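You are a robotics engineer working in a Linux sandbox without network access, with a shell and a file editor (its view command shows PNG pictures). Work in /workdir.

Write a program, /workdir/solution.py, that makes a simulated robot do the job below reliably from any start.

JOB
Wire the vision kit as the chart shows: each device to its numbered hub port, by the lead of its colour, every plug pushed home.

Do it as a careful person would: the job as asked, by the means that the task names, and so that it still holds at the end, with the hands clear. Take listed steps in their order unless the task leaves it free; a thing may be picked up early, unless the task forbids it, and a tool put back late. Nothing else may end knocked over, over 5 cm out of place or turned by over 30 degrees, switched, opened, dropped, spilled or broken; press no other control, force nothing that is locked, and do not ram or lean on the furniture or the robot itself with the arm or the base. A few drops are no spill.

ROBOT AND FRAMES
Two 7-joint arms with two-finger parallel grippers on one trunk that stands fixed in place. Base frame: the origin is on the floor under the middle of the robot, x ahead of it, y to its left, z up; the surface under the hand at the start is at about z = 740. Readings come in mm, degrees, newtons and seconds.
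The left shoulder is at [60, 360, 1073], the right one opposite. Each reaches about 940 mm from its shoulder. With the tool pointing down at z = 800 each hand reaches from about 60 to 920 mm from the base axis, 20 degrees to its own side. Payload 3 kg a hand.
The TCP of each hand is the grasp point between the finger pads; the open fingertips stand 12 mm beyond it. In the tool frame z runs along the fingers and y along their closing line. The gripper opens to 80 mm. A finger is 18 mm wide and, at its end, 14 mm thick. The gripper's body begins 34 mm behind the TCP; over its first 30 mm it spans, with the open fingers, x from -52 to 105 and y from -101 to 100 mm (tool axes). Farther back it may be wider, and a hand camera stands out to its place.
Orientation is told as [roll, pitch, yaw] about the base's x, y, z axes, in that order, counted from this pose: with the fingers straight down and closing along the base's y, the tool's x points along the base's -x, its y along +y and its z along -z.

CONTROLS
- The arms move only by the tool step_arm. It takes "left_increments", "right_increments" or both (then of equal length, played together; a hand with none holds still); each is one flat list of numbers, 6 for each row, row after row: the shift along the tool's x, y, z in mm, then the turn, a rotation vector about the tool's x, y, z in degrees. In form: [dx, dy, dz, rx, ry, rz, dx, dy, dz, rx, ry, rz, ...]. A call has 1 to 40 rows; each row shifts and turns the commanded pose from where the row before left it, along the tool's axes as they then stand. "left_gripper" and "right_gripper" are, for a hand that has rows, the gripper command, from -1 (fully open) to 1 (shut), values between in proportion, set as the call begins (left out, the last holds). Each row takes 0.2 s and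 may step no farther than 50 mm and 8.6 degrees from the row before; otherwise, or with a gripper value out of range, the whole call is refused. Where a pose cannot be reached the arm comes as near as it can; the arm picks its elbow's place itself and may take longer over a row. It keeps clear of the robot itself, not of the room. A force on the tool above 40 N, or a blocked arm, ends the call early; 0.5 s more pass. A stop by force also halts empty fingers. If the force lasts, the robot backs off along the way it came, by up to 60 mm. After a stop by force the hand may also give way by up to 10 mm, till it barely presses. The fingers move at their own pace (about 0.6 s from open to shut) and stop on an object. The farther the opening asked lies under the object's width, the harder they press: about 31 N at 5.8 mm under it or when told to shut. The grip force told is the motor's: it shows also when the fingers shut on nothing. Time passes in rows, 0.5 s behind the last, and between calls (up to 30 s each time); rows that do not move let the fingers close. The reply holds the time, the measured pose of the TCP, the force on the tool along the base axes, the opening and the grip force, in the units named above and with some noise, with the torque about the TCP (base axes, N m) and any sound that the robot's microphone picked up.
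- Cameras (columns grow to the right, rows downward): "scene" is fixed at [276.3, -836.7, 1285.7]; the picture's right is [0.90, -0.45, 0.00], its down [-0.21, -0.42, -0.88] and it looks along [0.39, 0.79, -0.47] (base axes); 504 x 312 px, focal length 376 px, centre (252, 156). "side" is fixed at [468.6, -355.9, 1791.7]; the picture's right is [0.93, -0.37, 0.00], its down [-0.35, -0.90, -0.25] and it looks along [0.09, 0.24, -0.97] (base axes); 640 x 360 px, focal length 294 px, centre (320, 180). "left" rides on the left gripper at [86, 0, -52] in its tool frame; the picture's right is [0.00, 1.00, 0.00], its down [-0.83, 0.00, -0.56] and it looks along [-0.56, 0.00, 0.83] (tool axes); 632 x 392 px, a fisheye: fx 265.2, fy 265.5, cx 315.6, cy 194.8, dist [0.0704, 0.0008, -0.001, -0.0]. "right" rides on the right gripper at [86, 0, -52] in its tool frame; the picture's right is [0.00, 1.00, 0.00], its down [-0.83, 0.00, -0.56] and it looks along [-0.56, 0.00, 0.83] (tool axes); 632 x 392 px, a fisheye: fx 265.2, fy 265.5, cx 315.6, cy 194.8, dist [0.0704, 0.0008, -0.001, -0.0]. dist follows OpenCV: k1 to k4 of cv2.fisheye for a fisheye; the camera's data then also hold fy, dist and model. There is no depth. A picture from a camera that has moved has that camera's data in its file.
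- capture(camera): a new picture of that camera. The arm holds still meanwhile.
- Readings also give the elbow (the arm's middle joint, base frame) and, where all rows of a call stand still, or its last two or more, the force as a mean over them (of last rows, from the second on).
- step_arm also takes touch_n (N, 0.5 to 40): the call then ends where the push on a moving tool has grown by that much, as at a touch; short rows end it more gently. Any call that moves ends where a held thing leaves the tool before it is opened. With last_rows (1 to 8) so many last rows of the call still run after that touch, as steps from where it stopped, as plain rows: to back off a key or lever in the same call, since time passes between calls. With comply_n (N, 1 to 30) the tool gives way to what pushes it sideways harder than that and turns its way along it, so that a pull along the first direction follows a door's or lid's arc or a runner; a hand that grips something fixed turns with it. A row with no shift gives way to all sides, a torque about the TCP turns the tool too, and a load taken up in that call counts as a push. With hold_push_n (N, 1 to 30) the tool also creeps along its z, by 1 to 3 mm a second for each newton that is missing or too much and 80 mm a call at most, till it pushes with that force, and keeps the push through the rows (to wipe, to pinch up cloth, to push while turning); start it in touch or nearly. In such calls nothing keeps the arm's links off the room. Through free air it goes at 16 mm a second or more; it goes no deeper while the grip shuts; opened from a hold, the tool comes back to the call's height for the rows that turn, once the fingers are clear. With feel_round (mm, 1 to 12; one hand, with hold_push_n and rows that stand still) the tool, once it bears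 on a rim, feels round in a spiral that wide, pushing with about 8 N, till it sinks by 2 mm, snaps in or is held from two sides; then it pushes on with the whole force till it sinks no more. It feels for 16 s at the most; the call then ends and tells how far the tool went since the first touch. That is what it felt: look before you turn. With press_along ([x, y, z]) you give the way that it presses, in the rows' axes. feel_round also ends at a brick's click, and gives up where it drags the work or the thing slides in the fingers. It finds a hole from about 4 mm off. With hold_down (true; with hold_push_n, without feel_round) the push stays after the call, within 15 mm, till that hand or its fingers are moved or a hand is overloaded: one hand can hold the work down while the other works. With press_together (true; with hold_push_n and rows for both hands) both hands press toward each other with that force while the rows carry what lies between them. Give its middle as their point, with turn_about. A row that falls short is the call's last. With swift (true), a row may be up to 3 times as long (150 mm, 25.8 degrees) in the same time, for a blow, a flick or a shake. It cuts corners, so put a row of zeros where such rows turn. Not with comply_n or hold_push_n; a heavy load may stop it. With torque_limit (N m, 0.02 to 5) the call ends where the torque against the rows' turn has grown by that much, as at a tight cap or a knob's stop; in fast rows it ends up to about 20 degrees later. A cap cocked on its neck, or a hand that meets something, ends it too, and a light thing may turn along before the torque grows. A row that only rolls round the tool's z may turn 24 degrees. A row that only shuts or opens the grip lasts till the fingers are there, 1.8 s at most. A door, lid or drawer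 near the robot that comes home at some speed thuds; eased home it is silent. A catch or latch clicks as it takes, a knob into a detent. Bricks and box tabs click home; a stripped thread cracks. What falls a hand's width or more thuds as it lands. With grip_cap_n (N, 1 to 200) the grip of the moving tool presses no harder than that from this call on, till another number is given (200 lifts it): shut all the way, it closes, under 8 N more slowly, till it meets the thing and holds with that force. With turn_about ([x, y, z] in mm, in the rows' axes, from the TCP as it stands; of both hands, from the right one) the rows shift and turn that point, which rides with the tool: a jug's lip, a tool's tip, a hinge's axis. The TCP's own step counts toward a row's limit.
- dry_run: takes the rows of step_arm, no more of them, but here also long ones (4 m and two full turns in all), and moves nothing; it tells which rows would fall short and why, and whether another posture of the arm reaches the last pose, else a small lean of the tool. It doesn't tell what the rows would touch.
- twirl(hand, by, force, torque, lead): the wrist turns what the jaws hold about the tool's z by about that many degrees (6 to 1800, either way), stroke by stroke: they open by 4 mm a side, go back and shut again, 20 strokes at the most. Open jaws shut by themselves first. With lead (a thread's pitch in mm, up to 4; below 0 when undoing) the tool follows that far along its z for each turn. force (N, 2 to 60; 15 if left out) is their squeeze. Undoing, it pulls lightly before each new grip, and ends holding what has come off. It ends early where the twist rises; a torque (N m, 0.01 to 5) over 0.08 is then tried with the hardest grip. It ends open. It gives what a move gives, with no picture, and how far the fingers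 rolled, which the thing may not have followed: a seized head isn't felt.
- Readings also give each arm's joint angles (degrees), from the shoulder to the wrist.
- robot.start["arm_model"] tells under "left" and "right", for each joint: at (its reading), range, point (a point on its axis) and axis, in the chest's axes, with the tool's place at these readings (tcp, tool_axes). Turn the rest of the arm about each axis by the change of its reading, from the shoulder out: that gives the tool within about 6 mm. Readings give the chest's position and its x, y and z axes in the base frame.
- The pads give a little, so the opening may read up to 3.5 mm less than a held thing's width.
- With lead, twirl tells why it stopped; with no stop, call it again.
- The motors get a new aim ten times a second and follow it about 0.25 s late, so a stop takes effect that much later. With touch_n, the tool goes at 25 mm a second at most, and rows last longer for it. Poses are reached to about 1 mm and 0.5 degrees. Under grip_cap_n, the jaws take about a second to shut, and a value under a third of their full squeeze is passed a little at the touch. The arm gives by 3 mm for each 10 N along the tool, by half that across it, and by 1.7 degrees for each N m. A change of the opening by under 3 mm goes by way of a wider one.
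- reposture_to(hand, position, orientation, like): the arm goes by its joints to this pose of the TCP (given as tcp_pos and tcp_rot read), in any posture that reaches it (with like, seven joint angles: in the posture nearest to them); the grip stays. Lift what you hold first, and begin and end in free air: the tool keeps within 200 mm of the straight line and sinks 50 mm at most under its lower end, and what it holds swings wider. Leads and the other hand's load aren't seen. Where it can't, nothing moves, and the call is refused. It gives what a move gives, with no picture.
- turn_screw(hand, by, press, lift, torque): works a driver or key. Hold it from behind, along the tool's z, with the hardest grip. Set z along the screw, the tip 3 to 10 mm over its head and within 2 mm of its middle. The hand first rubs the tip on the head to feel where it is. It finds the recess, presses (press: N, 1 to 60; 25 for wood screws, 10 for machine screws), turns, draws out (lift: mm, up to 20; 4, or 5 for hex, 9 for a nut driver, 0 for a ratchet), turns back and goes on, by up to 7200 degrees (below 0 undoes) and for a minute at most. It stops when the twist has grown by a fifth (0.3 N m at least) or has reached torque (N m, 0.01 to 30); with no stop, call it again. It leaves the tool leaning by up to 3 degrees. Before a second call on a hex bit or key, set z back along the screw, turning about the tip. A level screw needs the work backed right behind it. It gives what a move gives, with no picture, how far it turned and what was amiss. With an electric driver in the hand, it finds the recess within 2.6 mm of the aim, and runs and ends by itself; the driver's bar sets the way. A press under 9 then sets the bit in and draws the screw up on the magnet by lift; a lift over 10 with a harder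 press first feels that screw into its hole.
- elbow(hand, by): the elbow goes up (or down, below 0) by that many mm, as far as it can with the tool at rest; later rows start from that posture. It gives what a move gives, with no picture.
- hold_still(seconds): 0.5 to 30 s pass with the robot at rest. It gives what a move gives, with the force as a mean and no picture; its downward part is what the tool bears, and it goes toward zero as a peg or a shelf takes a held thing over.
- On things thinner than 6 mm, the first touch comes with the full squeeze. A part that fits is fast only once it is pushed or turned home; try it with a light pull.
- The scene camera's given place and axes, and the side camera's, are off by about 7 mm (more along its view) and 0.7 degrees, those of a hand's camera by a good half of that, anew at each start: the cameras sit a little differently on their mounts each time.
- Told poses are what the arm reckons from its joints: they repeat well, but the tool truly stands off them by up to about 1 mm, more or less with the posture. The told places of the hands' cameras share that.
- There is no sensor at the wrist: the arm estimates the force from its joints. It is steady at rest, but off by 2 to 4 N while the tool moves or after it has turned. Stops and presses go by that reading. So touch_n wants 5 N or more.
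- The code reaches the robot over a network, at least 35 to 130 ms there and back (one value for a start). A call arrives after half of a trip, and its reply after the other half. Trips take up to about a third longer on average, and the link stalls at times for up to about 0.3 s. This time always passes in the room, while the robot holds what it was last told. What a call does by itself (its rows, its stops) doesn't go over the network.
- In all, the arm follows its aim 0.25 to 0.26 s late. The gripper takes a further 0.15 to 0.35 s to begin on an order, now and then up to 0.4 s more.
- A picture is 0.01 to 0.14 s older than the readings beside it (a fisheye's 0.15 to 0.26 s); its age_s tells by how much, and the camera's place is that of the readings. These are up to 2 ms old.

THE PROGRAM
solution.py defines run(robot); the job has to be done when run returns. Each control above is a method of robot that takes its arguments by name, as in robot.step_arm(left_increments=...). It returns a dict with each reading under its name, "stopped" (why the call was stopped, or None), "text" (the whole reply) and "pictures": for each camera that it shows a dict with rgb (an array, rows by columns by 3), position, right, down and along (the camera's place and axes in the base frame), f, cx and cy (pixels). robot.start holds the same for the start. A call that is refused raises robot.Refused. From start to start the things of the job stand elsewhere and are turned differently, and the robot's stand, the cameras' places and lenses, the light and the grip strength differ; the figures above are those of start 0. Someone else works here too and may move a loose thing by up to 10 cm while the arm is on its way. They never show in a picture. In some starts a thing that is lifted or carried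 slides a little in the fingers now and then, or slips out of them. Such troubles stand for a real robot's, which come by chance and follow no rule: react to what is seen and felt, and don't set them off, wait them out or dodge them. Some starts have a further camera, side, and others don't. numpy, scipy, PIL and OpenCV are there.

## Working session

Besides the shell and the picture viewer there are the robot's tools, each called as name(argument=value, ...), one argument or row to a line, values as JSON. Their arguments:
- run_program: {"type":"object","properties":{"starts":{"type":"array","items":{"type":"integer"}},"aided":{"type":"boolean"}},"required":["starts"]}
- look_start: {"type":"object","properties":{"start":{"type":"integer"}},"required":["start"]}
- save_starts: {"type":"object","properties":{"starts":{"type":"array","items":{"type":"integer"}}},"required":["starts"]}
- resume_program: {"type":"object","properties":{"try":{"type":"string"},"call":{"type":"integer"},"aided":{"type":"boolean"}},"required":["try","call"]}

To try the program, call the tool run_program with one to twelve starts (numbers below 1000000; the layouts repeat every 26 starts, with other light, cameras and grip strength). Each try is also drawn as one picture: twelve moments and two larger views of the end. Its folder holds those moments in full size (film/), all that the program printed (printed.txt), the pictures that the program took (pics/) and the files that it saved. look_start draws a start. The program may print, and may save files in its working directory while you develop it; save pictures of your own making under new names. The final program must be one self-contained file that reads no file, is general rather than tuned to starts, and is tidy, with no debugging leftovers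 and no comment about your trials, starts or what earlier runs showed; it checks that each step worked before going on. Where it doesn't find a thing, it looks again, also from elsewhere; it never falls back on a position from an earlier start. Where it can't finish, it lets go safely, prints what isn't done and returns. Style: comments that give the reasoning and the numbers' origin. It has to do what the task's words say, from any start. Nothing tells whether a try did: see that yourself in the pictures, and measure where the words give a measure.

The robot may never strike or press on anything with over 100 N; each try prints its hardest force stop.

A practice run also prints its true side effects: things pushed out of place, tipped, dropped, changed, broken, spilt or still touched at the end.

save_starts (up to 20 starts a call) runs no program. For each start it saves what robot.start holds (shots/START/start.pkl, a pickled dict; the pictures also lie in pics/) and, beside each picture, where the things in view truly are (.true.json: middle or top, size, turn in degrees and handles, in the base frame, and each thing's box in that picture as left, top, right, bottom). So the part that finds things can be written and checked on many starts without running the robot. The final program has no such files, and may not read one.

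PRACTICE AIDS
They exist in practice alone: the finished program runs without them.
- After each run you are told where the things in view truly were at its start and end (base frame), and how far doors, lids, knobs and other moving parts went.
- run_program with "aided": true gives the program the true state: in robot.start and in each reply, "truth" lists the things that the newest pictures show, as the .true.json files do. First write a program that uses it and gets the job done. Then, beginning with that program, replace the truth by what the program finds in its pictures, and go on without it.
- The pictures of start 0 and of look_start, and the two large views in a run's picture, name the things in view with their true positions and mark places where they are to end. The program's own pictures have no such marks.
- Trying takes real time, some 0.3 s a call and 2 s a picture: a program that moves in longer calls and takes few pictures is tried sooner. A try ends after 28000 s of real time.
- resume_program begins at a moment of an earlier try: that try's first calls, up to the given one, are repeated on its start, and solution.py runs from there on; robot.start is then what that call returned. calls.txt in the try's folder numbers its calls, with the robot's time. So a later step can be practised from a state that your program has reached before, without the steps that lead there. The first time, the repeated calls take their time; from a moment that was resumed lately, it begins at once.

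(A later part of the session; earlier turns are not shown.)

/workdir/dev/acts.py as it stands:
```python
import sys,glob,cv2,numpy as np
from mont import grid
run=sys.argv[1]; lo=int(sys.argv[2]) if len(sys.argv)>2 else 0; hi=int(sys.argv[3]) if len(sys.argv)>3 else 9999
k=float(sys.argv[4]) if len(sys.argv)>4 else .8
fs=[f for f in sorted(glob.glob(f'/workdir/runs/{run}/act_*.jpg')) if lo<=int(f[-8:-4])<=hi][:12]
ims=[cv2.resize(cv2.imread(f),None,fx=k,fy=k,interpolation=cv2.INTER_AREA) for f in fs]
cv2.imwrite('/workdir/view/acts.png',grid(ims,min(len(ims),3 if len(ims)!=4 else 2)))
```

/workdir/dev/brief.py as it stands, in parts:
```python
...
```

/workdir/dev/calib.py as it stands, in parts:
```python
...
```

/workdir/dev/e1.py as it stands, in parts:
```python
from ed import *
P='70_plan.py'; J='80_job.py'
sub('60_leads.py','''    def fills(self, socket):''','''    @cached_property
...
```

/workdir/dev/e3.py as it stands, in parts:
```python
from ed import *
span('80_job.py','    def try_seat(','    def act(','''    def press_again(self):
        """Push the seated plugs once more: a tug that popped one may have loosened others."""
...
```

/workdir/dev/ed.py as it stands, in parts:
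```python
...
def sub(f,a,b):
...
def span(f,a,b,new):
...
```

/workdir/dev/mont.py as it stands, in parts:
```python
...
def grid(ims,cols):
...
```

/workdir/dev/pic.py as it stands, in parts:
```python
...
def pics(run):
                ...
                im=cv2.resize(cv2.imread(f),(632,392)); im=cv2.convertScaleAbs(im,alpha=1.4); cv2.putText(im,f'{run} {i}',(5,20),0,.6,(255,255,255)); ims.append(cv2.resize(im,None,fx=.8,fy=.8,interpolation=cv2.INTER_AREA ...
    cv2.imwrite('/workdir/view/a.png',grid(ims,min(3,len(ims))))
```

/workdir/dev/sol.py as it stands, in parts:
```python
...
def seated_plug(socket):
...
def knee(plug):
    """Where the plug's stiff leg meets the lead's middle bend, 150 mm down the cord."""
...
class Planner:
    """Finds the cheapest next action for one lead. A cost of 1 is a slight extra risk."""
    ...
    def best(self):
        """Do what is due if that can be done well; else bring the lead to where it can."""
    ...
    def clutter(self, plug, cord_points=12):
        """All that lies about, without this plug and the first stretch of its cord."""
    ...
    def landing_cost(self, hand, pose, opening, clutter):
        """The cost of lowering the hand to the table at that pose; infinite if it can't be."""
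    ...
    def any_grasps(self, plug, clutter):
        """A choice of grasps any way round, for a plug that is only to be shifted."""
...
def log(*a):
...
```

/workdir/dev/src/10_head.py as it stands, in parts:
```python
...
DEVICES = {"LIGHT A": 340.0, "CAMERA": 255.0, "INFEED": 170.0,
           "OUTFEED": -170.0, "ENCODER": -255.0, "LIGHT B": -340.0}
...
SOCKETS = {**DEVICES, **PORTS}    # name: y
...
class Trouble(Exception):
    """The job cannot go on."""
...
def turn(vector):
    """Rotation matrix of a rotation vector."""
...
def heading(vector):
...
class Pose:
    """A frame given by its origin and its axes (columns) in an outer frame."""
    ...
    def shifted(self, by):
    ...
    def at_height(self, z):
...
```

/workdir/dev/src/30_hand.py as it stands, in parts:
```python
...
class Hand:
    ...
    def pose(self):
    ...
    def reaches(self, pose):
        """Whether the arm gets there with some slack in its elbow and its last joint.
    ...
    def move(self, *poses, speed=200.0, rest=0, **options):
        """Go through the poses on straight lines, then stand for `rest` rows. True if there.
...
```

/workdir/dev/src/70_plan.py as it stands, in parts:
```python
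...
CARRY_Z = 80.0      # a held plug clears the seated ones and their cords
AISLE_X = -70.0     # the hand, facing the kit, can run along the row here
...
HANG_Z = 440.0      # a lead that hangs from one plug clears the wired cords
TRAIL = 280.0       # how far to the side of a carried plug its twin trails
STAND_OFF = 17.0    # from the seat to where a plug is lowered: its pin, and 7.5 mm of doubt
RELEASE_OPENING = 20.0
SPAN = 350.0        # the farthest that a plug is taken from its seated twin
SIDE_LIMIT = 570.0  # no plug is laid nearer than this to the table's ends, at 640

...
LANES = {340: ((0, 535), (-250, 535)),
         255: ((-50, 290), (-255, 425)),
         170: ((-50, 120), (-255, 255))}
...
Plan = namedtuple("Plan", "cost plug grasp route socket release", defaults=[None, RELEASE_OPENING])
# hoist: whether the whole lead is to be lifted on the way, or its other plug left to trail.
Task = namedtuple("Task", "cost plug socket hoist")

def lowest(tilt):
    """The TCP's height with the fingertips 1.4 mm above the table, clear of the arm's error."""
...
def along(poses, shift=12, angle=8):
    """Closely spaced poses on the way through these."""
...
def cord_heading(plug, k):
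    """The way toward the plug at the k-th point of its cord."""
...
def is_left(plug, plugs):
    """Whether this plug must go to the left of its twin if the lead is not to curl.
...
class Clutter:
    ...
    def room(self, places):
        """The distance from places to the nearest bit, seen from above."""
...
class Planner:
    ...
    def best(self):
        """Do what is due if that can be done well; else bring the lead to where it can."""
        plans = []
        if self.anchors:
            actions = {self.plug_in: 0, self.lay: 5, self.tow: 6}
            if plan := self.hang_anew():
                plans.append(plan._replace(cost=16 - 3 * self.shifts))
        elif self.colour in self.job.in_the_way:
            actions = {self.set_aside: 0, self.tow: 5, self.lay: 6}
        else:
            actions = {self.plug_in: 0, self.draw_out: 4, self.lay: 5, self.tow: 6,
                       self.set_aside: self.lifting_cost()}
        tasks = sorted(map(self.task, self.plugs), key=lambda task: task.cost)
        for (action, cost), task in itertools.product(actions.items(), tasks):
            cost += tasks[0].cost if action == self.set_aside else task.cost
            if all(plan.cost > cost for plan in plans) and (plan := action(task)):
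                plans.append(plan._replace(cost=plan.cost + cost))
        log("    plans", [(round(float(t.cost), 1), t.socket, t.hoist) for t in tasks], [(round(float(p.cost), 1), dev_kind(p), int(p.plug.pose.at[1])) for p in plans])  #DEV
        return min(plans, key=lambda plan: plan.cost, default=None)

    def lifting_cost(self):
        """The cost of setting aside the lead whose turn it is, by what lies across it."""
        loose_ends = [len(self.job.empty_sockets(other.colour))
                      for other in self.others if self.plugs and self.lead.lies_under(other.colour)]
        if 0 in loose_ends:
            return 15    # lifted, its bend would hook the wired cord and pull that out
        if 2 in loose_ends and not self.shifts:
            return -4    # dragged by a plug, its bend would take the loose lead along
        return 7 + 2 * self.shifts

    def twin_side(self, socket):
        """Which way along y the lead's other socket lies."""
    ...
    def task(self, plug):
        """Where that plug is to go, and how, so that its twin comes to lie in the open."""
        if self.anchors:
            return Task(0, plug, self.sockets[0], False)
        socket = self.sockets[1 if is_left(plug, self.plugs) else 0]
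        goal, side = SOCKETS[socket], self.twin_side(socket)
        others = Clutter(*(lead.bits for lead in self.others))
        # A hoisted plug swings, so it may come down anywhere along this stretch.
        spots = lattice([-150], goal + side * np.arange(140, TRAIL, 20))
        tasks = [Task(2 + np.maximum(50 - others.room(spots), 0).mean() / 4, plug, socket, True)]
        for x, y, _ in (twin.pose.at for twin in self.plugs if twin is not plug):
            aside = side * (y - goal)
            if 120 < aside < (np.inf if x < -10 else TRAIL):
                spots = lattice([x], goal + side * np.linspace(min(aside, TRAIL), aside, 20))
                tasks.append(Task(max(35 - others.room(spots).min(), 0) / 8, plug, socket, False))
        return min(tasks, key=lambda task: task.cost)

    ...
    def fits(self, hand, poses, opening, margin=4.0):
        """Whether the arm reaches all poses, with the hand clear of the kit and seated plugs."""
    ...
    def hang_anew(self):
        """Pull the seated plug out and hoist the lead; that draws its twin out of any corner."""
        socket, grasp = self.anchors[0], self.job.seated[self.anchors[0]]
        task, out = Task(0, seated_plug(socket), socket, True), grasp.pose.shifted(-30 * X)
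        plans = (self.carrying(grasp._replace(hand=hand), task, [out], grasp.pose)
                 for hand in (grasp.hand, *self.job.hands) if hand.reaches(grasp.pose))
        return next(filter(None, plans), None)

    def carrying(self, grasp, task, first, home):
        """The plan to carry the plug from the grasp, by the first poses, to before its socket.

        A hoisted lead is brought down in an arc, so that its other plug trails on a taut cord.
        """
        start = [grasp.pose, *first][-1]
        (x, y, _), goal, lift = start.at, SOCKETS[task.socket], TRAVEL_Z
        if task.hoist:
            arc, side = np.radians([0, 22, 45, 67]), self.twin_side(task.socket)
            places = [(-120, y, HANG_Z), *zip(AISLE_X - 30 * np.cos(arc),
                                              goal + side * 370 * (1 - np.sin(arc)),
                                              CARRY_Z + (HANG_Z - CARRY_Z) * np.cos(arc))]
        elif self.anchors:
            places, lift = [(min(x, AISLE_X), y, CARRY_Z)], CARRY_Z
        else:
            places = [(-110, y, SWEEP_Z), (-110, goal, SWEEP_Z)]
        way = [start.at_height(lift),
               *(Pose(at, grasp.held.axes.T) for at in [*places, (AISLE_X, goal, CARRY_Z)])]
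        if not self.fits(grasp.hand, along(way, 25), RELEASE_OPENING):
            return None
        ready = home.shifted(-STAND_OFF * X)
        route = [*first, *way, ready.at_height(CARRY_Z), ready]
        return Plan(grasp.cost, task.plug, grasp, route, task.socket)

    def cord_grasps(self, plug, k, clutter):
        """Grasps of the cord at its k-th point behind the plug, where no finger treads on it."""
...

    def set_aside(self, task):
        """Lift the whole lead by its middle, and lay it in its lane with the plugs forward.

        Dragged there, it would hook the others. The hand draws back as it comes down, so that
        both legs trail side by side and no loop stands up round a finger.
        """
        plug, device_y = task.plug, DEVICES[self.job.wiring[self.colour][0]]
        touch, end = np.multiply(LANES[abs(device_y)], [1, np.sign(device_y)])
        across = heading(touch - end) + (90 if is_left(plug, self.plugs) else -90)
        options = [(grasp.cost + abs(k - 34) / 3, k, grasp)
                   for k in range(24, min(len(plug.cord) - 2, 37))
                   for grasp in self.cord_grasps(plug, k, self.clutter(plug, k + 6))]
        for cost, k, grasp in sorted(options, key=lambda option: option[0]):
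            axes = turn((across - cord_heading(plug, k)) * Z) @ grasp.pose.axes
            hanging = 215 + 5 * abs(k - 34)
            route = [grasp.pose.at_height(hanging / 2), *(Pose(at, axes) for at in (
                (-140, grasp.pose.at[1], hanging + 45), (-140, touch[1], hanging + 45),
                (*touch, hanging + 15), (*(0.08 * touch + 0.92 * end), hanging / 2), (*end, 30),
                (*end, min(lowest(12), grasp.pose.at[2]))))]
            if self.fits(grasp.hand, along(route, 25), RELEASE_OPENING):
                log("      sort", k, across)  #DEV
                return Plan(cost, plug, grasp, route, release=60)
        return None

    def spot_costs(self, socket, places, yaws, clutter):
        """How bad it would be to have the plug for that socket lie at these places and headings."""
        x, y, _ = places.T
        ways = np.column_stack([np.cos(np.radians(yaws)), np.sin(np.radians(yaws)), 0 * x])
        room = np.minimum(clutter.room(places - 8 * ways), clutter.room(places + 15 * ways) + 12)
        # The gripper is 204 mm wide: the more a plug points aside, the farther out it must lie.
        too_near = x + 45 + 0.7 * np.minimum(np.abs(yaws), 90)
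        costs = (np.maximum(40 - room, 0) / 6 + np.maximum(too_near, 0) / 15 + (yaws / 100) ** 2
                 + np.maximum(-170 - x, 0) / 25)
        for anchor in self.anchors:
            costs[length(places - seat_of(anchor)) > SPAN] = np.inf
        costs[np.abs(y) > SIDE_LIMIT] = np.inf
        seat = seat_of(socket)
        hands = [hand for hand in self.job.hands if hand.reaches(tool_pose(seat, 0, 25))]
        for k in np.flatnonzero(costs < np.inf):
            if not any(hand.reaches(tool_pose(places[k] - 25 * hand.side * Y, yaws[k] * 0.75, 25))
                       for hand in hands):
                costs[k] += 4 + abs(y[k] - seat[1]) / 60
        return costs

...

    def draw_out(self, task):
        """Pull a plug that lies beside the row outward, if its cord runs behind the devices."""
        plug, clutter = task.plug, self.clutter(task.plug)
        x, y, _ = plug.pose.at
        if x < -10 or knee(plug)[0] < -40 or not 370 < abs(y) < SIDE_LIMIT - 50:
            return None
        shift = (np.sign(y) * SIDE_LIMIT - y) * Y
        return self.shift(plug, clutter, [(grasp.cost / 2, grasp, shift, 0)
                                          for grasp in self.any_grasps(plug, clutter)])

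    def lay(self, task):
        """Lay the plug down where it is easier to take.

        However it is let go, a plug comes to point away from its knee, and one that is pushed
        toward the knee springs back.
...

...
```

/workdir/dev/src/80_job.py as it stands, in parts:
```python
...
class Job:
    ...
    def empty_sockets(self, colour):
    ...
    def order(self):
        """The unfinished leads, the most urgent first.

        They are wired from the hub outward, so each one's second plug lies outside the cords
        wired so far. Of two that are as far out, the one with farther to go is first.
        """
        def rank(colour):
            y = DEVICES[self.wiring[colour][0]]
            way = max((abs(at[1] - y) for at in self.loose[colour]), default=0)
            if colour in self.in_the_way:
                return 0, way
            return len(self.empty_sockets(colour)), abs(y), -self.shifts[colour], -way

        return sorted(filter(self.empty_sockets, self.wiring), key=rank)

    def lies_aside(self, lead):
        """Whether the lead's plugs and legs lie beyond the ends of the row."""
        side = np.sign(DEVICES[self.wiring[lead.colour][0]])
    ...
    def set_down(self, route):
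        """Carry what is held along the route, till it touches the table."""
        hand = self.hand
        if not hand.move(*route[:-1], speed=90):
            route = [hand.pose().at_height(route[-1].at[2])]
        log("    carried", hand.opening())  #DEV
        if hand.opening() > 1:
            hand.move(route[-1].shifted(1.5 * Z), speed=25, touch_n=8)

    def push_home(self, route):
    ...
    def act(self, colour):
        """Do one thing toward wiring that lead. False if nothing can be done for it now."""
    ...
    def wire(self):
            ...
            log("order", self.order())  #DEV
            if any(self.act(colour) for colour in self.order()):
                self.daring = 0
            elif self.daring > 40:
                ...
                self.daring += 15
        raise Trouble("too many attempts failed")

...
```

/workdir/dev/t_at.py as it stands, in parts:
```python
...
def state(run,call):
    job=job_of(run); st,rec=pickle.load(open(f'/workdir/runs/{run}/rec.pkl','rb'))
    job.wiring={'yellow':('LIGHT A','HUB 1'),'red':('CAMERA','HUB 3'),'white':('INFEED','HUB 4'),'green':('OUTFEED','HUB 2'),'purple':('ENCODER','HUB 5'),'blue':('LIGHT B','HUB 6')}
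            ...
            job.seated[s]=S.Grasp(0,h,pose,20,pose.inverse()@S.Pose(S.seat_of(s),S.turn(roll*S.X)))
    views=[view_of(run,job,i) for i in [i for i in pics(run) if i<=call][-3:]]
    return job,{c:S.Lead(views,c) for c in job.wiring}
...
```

View /workdir/view/acts.png

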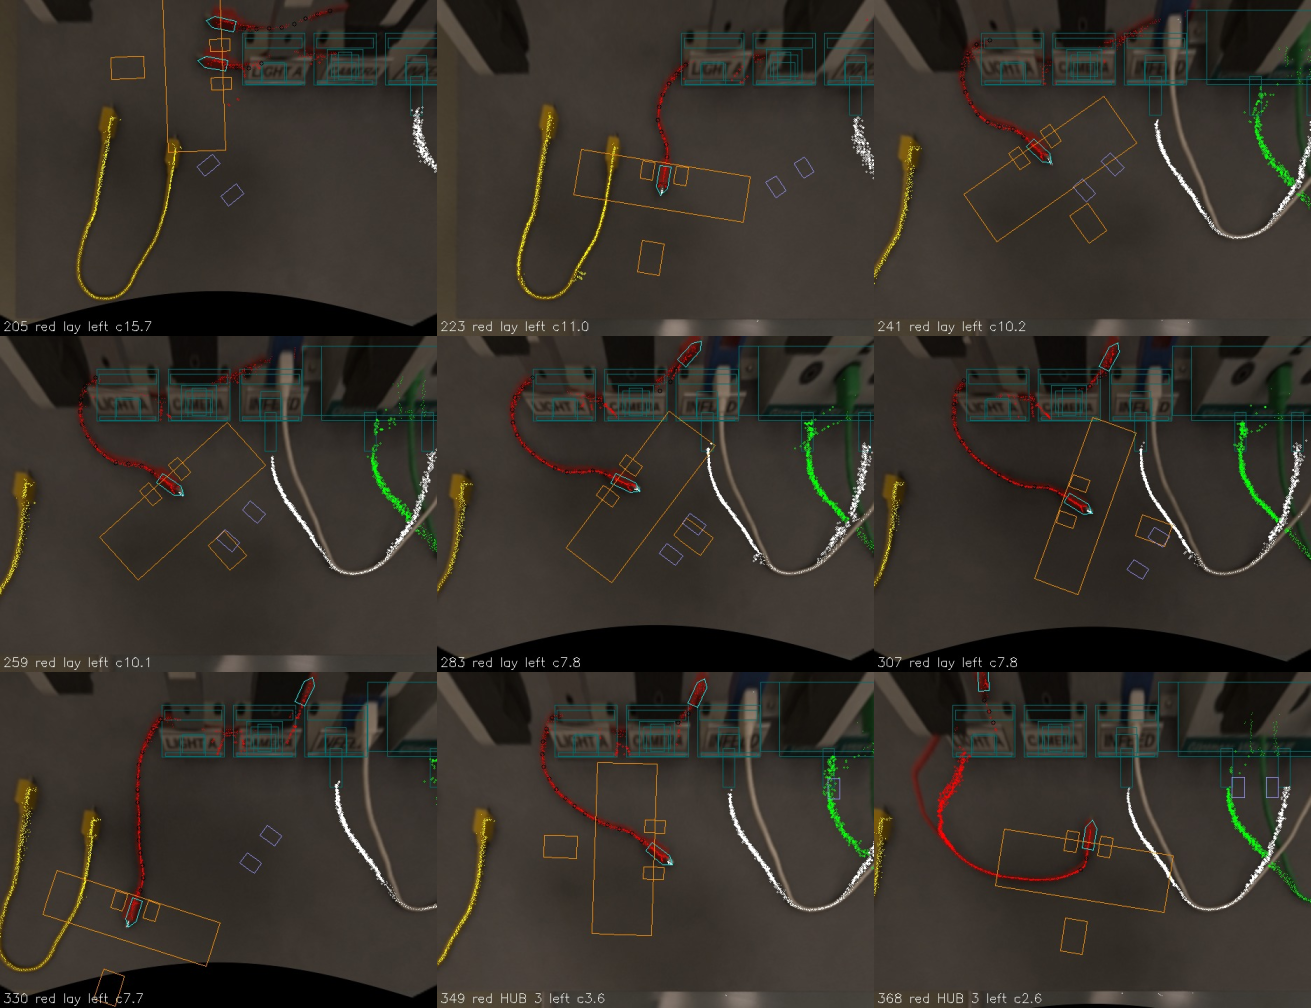

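```bash
cd /workdir/dev && sed -i 's/job=job_of(run); st/r,job=job_of(run); st/; s/view_of(run,job,i)/view_of(r,job,i)/' t_at.py && python3 brief.py $(cd ../runs; ls -d 01[1-6]_start3) && cat > /tmp/a.py <<'E'
from t_at import *
job,leads=state('032_start130003',205); P=S.Planner(job,leads,'red')
for p in P.plugs:
    cl=P.clutter(p); gs=P.any_grasps(p,cl); print(p.pose.at,S.knee(p),len(gs))
    for g in gs:
        print([ (y,g.hand.reaches(g.pose.shifted((y-p.pose.at[1])*S.Y)),round(float(P.landing_cost(g.hand,g.pose.shifted((y-p.pose.at[1])*S.Y),20,cl)),1)) for y in (570,540,510)])
job,leads=state('032_start322997',176); 
for job.daring in (0,15,30): S.Planner(job,leads,'white').best()
job,leads=state('032_start322997',569); 
for job.daring in (45,100,300): S.Planner(job,leads,'white').best()
E
PYTHONPATH=. python3 /tmp/a.py;  python3 acts.py 016_start3 190 330 0.6
```

```text
011_start3 56:yA y1 w4 w~ 139:wI bB b6 g2x g? r_ g? r_ [thud] g? r_ g? 434:p~ g? pE g? 567:p~ [passed its limit] p5 g? 692:g~ [passed its limit] g_ g~ 748:gO
012_start3 55:bB b6 gO g~ 139:g2 yA y1 w~ 218:w4 w~ wI r_ 298:r~ r_ r~ r_ 366:r~ r~ r_ [FAILED take] 421:r_ r~ r_ r~ 489:r_ r~ r_ r~ 557:r_ r~ r_ r_ 625:r_ r~ r_ r_ 693:r_ r~ r_ r_ 761:r_ r~ r_ r~ 829:r3 rC p5 p~ [FAILED take] p~ [FAILED take] p~ 945:p~ [pop] [LOST LIGHT B] p~ 985:pE b~ b~ bB
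013_start3 56:gO g~ g2 w4 162:w~ wI y~ y~ 231:y1 yA b~ b6 335:bB p5 p~ [pop] [LOST LIGHT B] p_ bB p_ 458:p~ p~
016_start3 55:b^ b? y^ y? 117:gO g2 w4 wI 207:p5 pE r_ r~ 278:r_ r3x rC b6 359:bB y1 y~ yATraceback (most recent call last):
  File "/tmp/a.py", line 1, in <module>
    from t_at import *
  File "/workdir/dev/t_at.py", line 1, in <module>
    import sys,pickle,numpy as np,sol as S,re
  File "/workdir/dev/sol.py", line 17, in <module>
    import cv2
ModuleNotFoundError: No module named 'cv2'
```

View /workdir/view/acts.png

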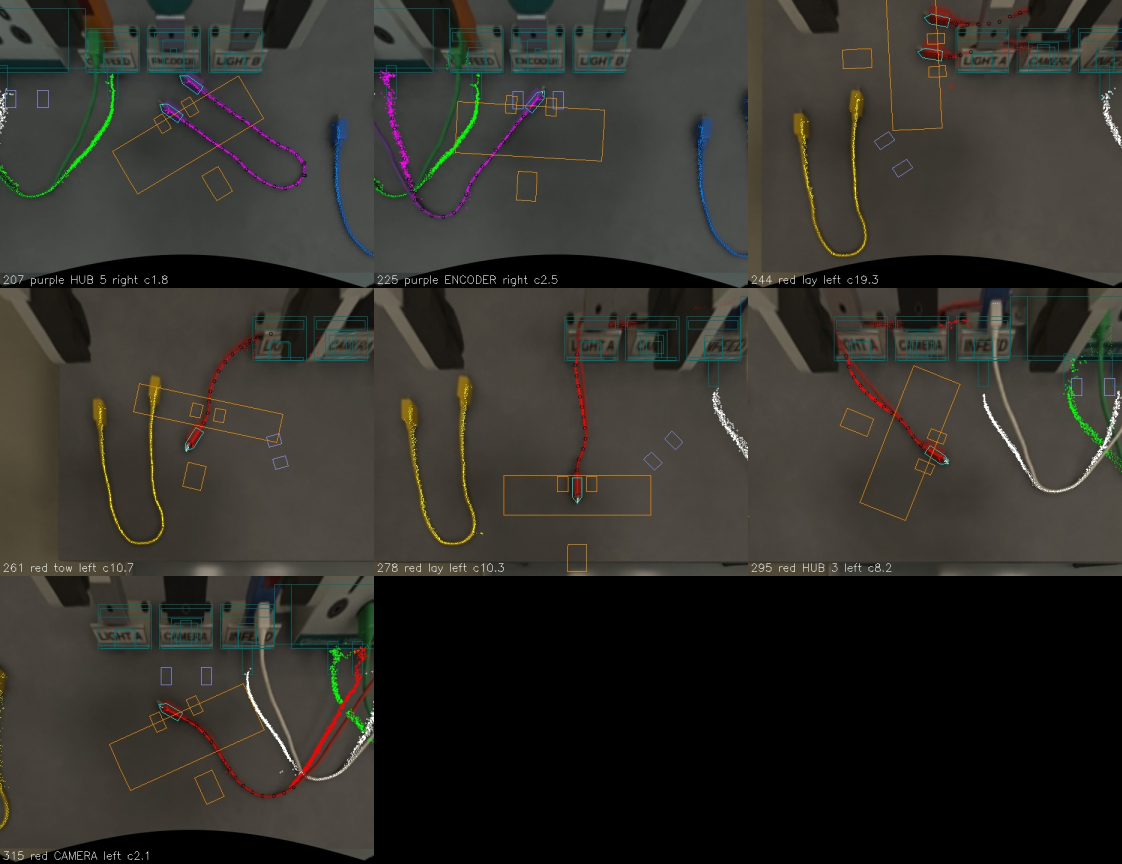

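```bash
cd /workdir/dev && cp /tmp/a.py t_a.py && python3 t_a.py; python3 - <<'E'
from pic import *
P=pics('032_start130003'); print([i for i in P if 195<i<225 or i<25 or 300<i<372])
ims=[]
for i in (201,205,207,218):
    k=min(P,key=lambda j:abs(j-i)); im=cv2.convertScaleAbs(cv2.imread(P[k]),alpha=1.8); cv2.putText(im,str(k),(5,20),0,.6,(255,255,255)); ims.append(cv2.resize(im,None,fx=1.2,fy=1.2,interpolation=cv2.INTER_CUBIC))
cv2.imwrite('/workdir/view/a.png',grid(ims,2))
E
```

```text
[0 0s]     red [(1.0, 24, 409, 6, 80, 1), (0.89, 71, 399, 6, 78, 0)] [35, 110]
[ 24.4 408.6   6.3] [ 25.6 235.4  17.8] 7
[(570, np.False_, inf), (540, np.False_, inf), (510, np.False_, inf)]
[(570, np.False_, inf), (540, np.False_, inf), (510, np.True_, 0.0)]
[(570, np.False_, inf), (540, np.False_, inf), (510, np.False_, inf)]
[(570, np.False_, inf), (540, np.False_, inf), (510, np.True_, 0.0)]
[(570, np.False_, inf), (540, np.False_, inf), (510, np.False_, inf)]
[(570, np.False_, inf), (540, np.True_, 0.0), (510, np.True_, 0.0)]
[(570, np.False_, inf), (540, np.True_, 0.0), (510, np.True_, 0.0)]
[ 71.4 399.2   6.5] [ 93.4 228.7   0.7] 0
[0 0s]     white [(0.95, -90, 11, 7, -69, -3)] [75]
[0 0s]     plans [(0.0, 'HUB 4', False)] []
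[0 0s]     plans [(0.0, 'HUB 4', False)] []
[0 0s]     plans [(0.0, 'HUB 4', False)] []
[0 0s]     white [(0.82, -110, 9, 8, -107, -1), (1.0, -69, 229, 7, 50, 2)] [85, 240]
[0 0s]     plans [(2.5, 'INFEED', False), (2.8, 'HUB 4', False)] []
[0 0s]       sort 27 -123.37
[0 0s]     plans [(2.5, 'INFEED', False), (2.8, 'HUB 4', False)] [(46.6, 'tow', 229), (41.2, 'tow', 9), (45.3, 'sort', 9)]
[0 0s]       sort 27 -123.37
[0 0s]     plans [(2.5, 'INFEED', False), (2.8, 'HUB 4', False)] [(58.7, 'INFEED', 229), (32.3, 'lay', 229), (34.4, 'lay', 9), (43.4, 'tow', 229), (40.7, 'tow', 9), (45.3, 'sort', 9)]
[3, 5, 7, 9, 13, 15, 17, 19, 22, 24, 201, 203, 205, 207, 217, 219, 221, 223, 301, 303, 305, 307, 309, 318, 320, 322, 324, 326, 328, 330, 332, 342, 344, 346, 348, 351, 362, 364, 366, 368, 370]
```

View /workdir/view/a.png

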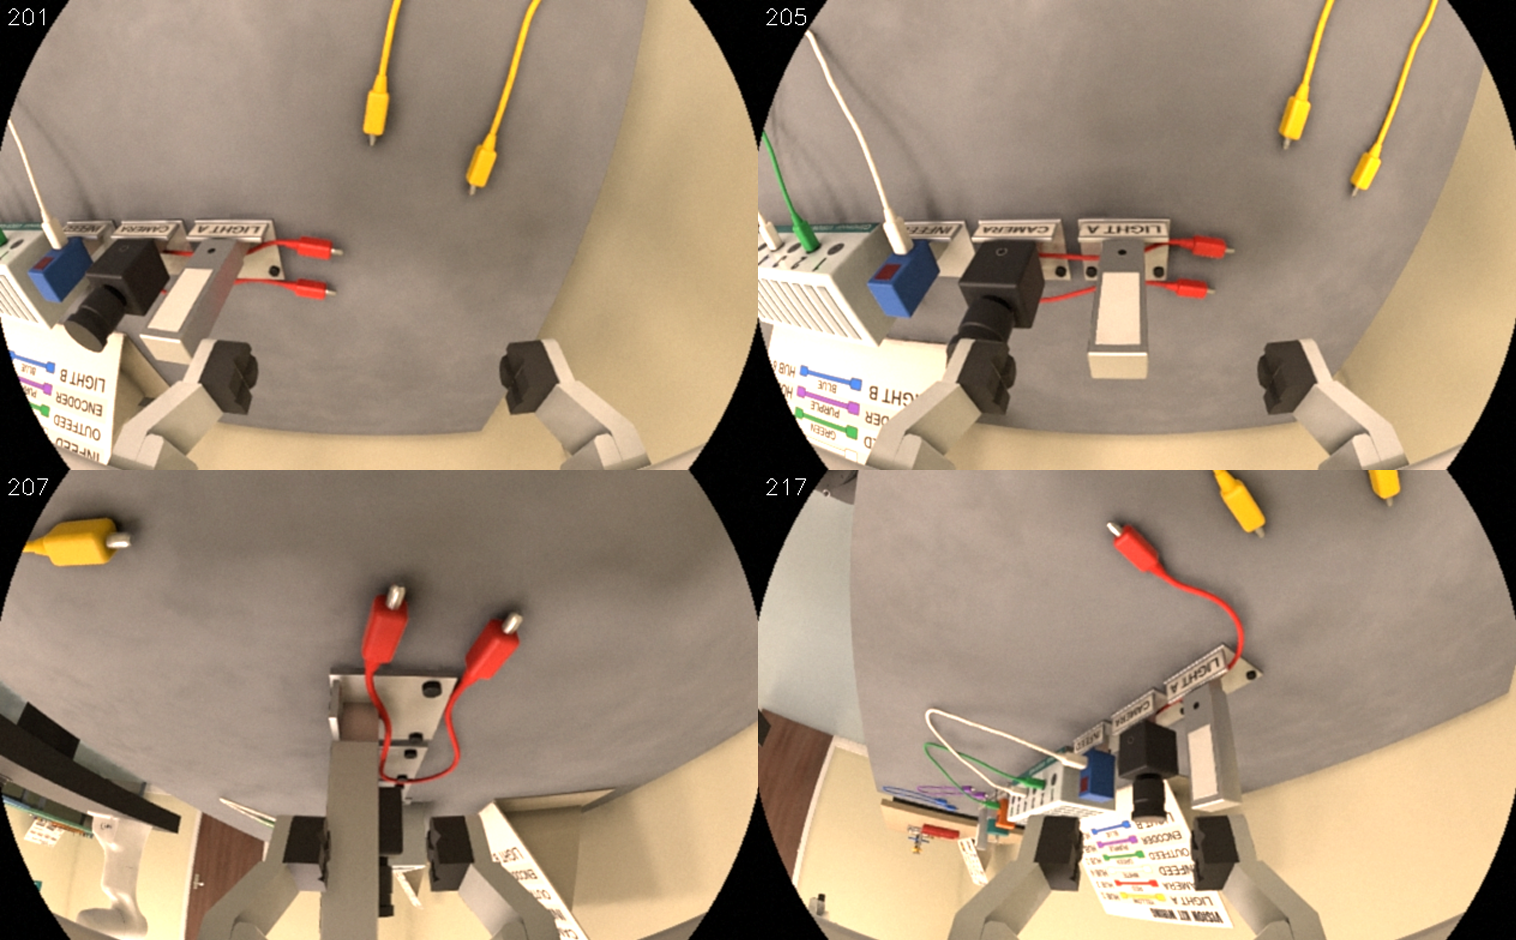

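```bash
cd /workdir/dev && python3 - <<'E'
from ed import *
span('70_plan.py','    def draw_out(','    def lay(','')
sub('70_plan.py','''            actions = {self.plug_in: 0, self.draw_out: 4, self.lay: 5, self.tow: 6,
                       self.set_aside: self.lifting_cost()}
''','''            actions = {self.plug_in: 0, self.lay: 5, self.tow: 6,
                       self.set_aside: self.lifting_cost()}
''')
sub('70_plan.py','''        if 2 in loose_ends and not self.shifts:
            return -4    # dragged by a plug, its bend would take the loose lead along
''','''        behind = any(plug.pose.at[0] > 10 and knee(plug)[0] > -40 for plug in self.plugs)
        if (behind or 2 in loose_ends) and not self.shifts:
            return -4    # dragged, it would snag on the devices or take the loose lead along
''')
span('70_plan.py','    def set_aside(','    def spot_costs(','''    def set_aside(self, task):
        """Lift the whole lead by its middle, or else by a plug, and lay it in its lane.

        Dragged there, it would hook the others. The hand draws back as it comes down, so that
        the plugs trail pointing at the kit and no loop stands up round a finger.
        """
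        plug, device_y = task.plug, DEVICES[self.job.wiring[self.colour][0]]
        touch, end = np.multiply(LANES[abs(device_y)], [1, np.sign(device_y)])
        across = heading(touch - end) + (90 if is_left(plug, self.plugs) else -90)
        # Each option: its cost, the grasp, the turn on the way, the height at which all hangs free.
        options = [(grasp.cost + abs(k - MIDDLE) / 3, grasp, across - cord_heading(plug, k),
                    215 + 5 * abs(k - MIDDLE))
                   for k in range(MIDDLE - 10, min(len(plug.cord) - 2, MIDDLE + 3))
                   for grasp in self.cord_grasps(plug, k, self.clutter(plug, k + 6))]
        for grasp in self.any_grasps(plug, self.clutter(plug)):
            angle = heading(end - touch) - heading((grasp.pose @ grasp.held).axes[:, 0])
            options += [(grasp.cost + 4 + abs(askew) / 60, grasp, angle + askew, HANG_Z - 70)
                        for askew in (0, -45, 45, -90, 90)]
        for cost, grasp, angle, hanging in sorted(options, key=lambda option: option[0]):
            axes = turn(angle * Z) @ grasp.pose.axes
            route = [grasp.pose.at_height(hanging - 105), *(Pose(at, axes) for at in (
                (-140, grasp.pose.at[1], hanging + 45), (-140, touch[1], hanging + 45),
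                (*touch, hanging + 15), (*(0.08 * touch + 0.92 * end), hanging / 2), (*end, 30),
                (*end, min(lowest(25), grasp.pose.at[2]))))]
            if self.fits(grasp.hand, along(route, 25), RELEASE_OPENING):
                log("      sort", hanging, angle)  #DEV
                return Plan(cost, plug, grasp, route, release=60)
        return None

''')
sub('70_plan.py','''SIDE_LIMIT = 570.0 ''','''MIDDLE = 34         # which of a followed cord's points, 5 mm apart, is the lead's middle
SIDE_LIMIT = 570.0 ''')
sub('70_plan.py','''# hoist: whether the whole lead is to be lifted on the way, or its other plug left to trail.
Task = namedtuple("Task", "cost plug socket hoist")''','''# arc: how far beside the socket a hoisted lead starts down; 0 if the twin is left to trail.
Task = namedtuple("Task", "cost plug socket arc")''')
sub('70_plan.py','''        tasks = [Task(2 + np.maximum(50 - others.room(spots), 0).mean() / 4, plug, socket, True)]''','''        tasks = [Task(2 + np.maximum(50 - others.room(spots), 0).mean() / 4, plug, socket, ARC)]''')
sub('70_plan.py','''/ 8, plug, socket, False))''','''/ 8, plug, socket, 0))''')
sub('70_plan.py','''            if 120 < aside < (np.inf if x < -10 else TRAIL):''','''            if aside > 120 and x < (10 if aside < TRAIL else -10):''')
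sub('70_plan.py','''TRAIL = 280.0 ''','''ARC = 370.0         # a hanging lead's length from plug to plug
TRAIL = 280.0 ''')
span('70_plan.py','''        task, out = Task(0, seated_plug''','''        return next(filter(None, plans), None)

    def carrying''','''        plans = (self.carrying(grasp._replace(hand=hand), Task(0, seated_plug(socket), socket, arc),
                               [grasp.pose.shifted(-30 * X)], grasp.pose)
                 for arc in (ARC, 0.8 * ARC, 0.6 * ARC, 0.4 * ARC)
                 for hand in (grasp.hand, *self.job.hands) if hand.reaches(grasp.pose))
''')
span('70_plan.py','''        if task.hoist:
''','''        elif self.anchors:
            places, lift''','''        if task.arc:
            angles, aside = np.radians([0, 22, 45, 67]), self.twin_side(task.socket) * task.arc
            places = [(-120, y, HANG_Z), *zip(AISLE_X - 30 * np.cos(angles),
                                              goal + aside * (1 - np.sin(angles)),
                                              CARRY_Z + (HANG_Z - CARRY_Z) * np.cos(angles))]
''')
span('80_job.py','''        They are wired from the hub outward''','''        return sorted(filter(self.empty_sockets''','''        They are wired from the hub outward, so each one's second plug lies outside the cords
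        wired so far. Of two that are as far out, the one that will bury fewer plugs is first;
        a wired cord stands 170 mm out from the kit.
        """
        def rank(colour):
            ends = [SOCKETS[socket] for socket in self.wiring[colour]]
            way = max((abs(at[1] - ends[0]) for at in self.loose[colour]), default=0)
            if colour in self.in_the_way:
                return 0, way
            buried = sum(min(ends) < y < max(ends) and x > -170
                         for other in self.loose.keys() - {colour} for x, y, _ in self.loose[other])
            return len(self.empty_sockets(colour)), abs(ends[0]), -self.shifts[colour], buried, way

''')
span('80_job.py','''            if any(self.act(colour) for colour in self.order()):
''','''        raise Trouble("too many attempts failed")''','''            for daring in (0, 15, 60, 250):
                self.daring = daring
                if any(self.act(colour) for colour in self.order()):
                    self.hand.jolted |= daring > 15
                    break
            else:
                raise Trouble("the remaining plugs were not found or cannot be reached")
''')
sub('80_job.py','''        """Carry what is held along the route, till it touches the table."""
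        hand = self.hand
        if not hand.move(*route[:-1], speed=90):
''','''        """Carry what is held along the route, till it touches the table.

        Low over the table a cord can snag, so there the hand stops at a slight pull.
        """
        hand = self.hand
        feeling = {"touch_n": 8} if all(pose.at[2] <= CARRY_Z for pose in route) else {}
        if not hand.move(*route[:-1], speed=90, **feeling):
''')
E
grep -n "hoist" src/*.py | grep -v '"""\|#' ; sed -i 's/t.socket, t.hoist/t.socket, t.arc/' src/70_plan.py; cat src/*.py | grep -v '#DEV$' | awk 'length>100'; ./build.sh dev/x1.py; python3 t_at.py 032_start130003:205:red 032_start322997:176:white 031_start26001:166:white 032_start226506:240:red; grep "red sort" ../runs/032_start226506/log.txt; for r in ../runs/031_* ../runs/032_*; do grep "ACT.*\(tow\|lay\)" $r/log.txt | sed "s|^|$r |"; done | wc -l
```

```text
src/70_plan.py:276:        A hoisted lead is brought down in an arc, so that its other plug trails on a taut cord.
032_start130003:205:red
[0 0s]     red [(1.0, 24, 409, 6, 80, 1), (0.89, 71, 399, 6, 78, 0)] [35, 110]
[0 0s]       sort 370.0 54.52
[0 0s]     plans [(2.6, 'HUB 3', 370.0), (7.6, 'CAMERA', 370.0)] [(15.7, 'lay', 408), (3.5, 'sort', 408)]
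[0 0s] ACT 0 red sort left c3.5 [ 23.8 404.6  16.1] yaw -88 tilt 25 open 31.04 -> [-255.   425.    16.1] -33 z 415.0
032_start322997:176:white
[0 0s]     white [(0.95, -90, 11, 7, -69, -3)] [75]
[0 0s]     plans [(0.0, 'HUB 4', False)] [(16.0, 'INFEED!', 170)]
[0 0s] ACT 0 white INFEED! left c16.0 [-24.1 169.8  52.3] yaw 0 tilt 24 open 20 -> [-41.1 169.8  52.3] 0 z 170.0
031_start26001:166:white
[0 0s]     white [(0.13, 150, 304, 33, 32, 12), (0.1, 153, 308, 29, -146, -6), (0.15, 79, 222, 66, -176, -48), (0.78, 72, 211, 78, -157, -20), (1.0, -20, 3, 8, 51, -2), (0.91, -26, 56, 8, 43, 0)] [220, 195, 5]
[0 0s]     plans [(0.0, 'INFEED', 0), (2.8, 'HUB 4', 370.0)] [(12.2, 'tow', 2)]
[0 0s] ACT 0 white tow left c12.2 [-64.8 -49.5  13.4] yaw 19 tilt 0 open 26.75 -> [-97.8 -61.   13.4] 11 z 25.0
032_start226506:240:red
[0 0s]     red [(0.89, 48, 392, 6, 33, 1), (1.0, 22, 433, 7, 30, -1)] [215, 50]
[0 0s]       sort 215 -45.39
[0 0s]     plans [(2.0, 'HUB 3', 370.0), (7.8, 'CAMERA', 370.0)] [(16.3, 'lay', 433), (15.7, 'tow', 433), (9.4, 'sort', 433)]
[0 0s] ACT 0 red sort left c9.4 [-121.1  314.5   13.4] yaw -78 tilt 0 open 18.0 -> [-255.   425.    13.4] -123 z 260.0
[241 418s] ACT 241 red sort left c10.4 [-121.   314.7   13.4] yaw -77 tilt 0 open 18.0 -> [-255.   425.    13.4] -123 z 260.0
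47
```

```bash
cd /workdir/dev && cat > nums.py <<'E'
import sys,random,glob,re
used={int(re.search(r'start(\d+)',f)[1]) for f in glob.glob('/workdir/runs/*_start*')}
out=[]
for l in sys.argv[1:]:
    while (n:=26*random.randrange(2,38000)+int(l)) in used: pass
    out.append(n)
print(out)
E
python3 nums.py 0 6 12 22 23 25 3 4 5 11 20 24
```

```text
[544830, 421960, 860378, 14270, 424369, 702077, 565659, 689160, 66201, 525783, 377774, 207738]
```

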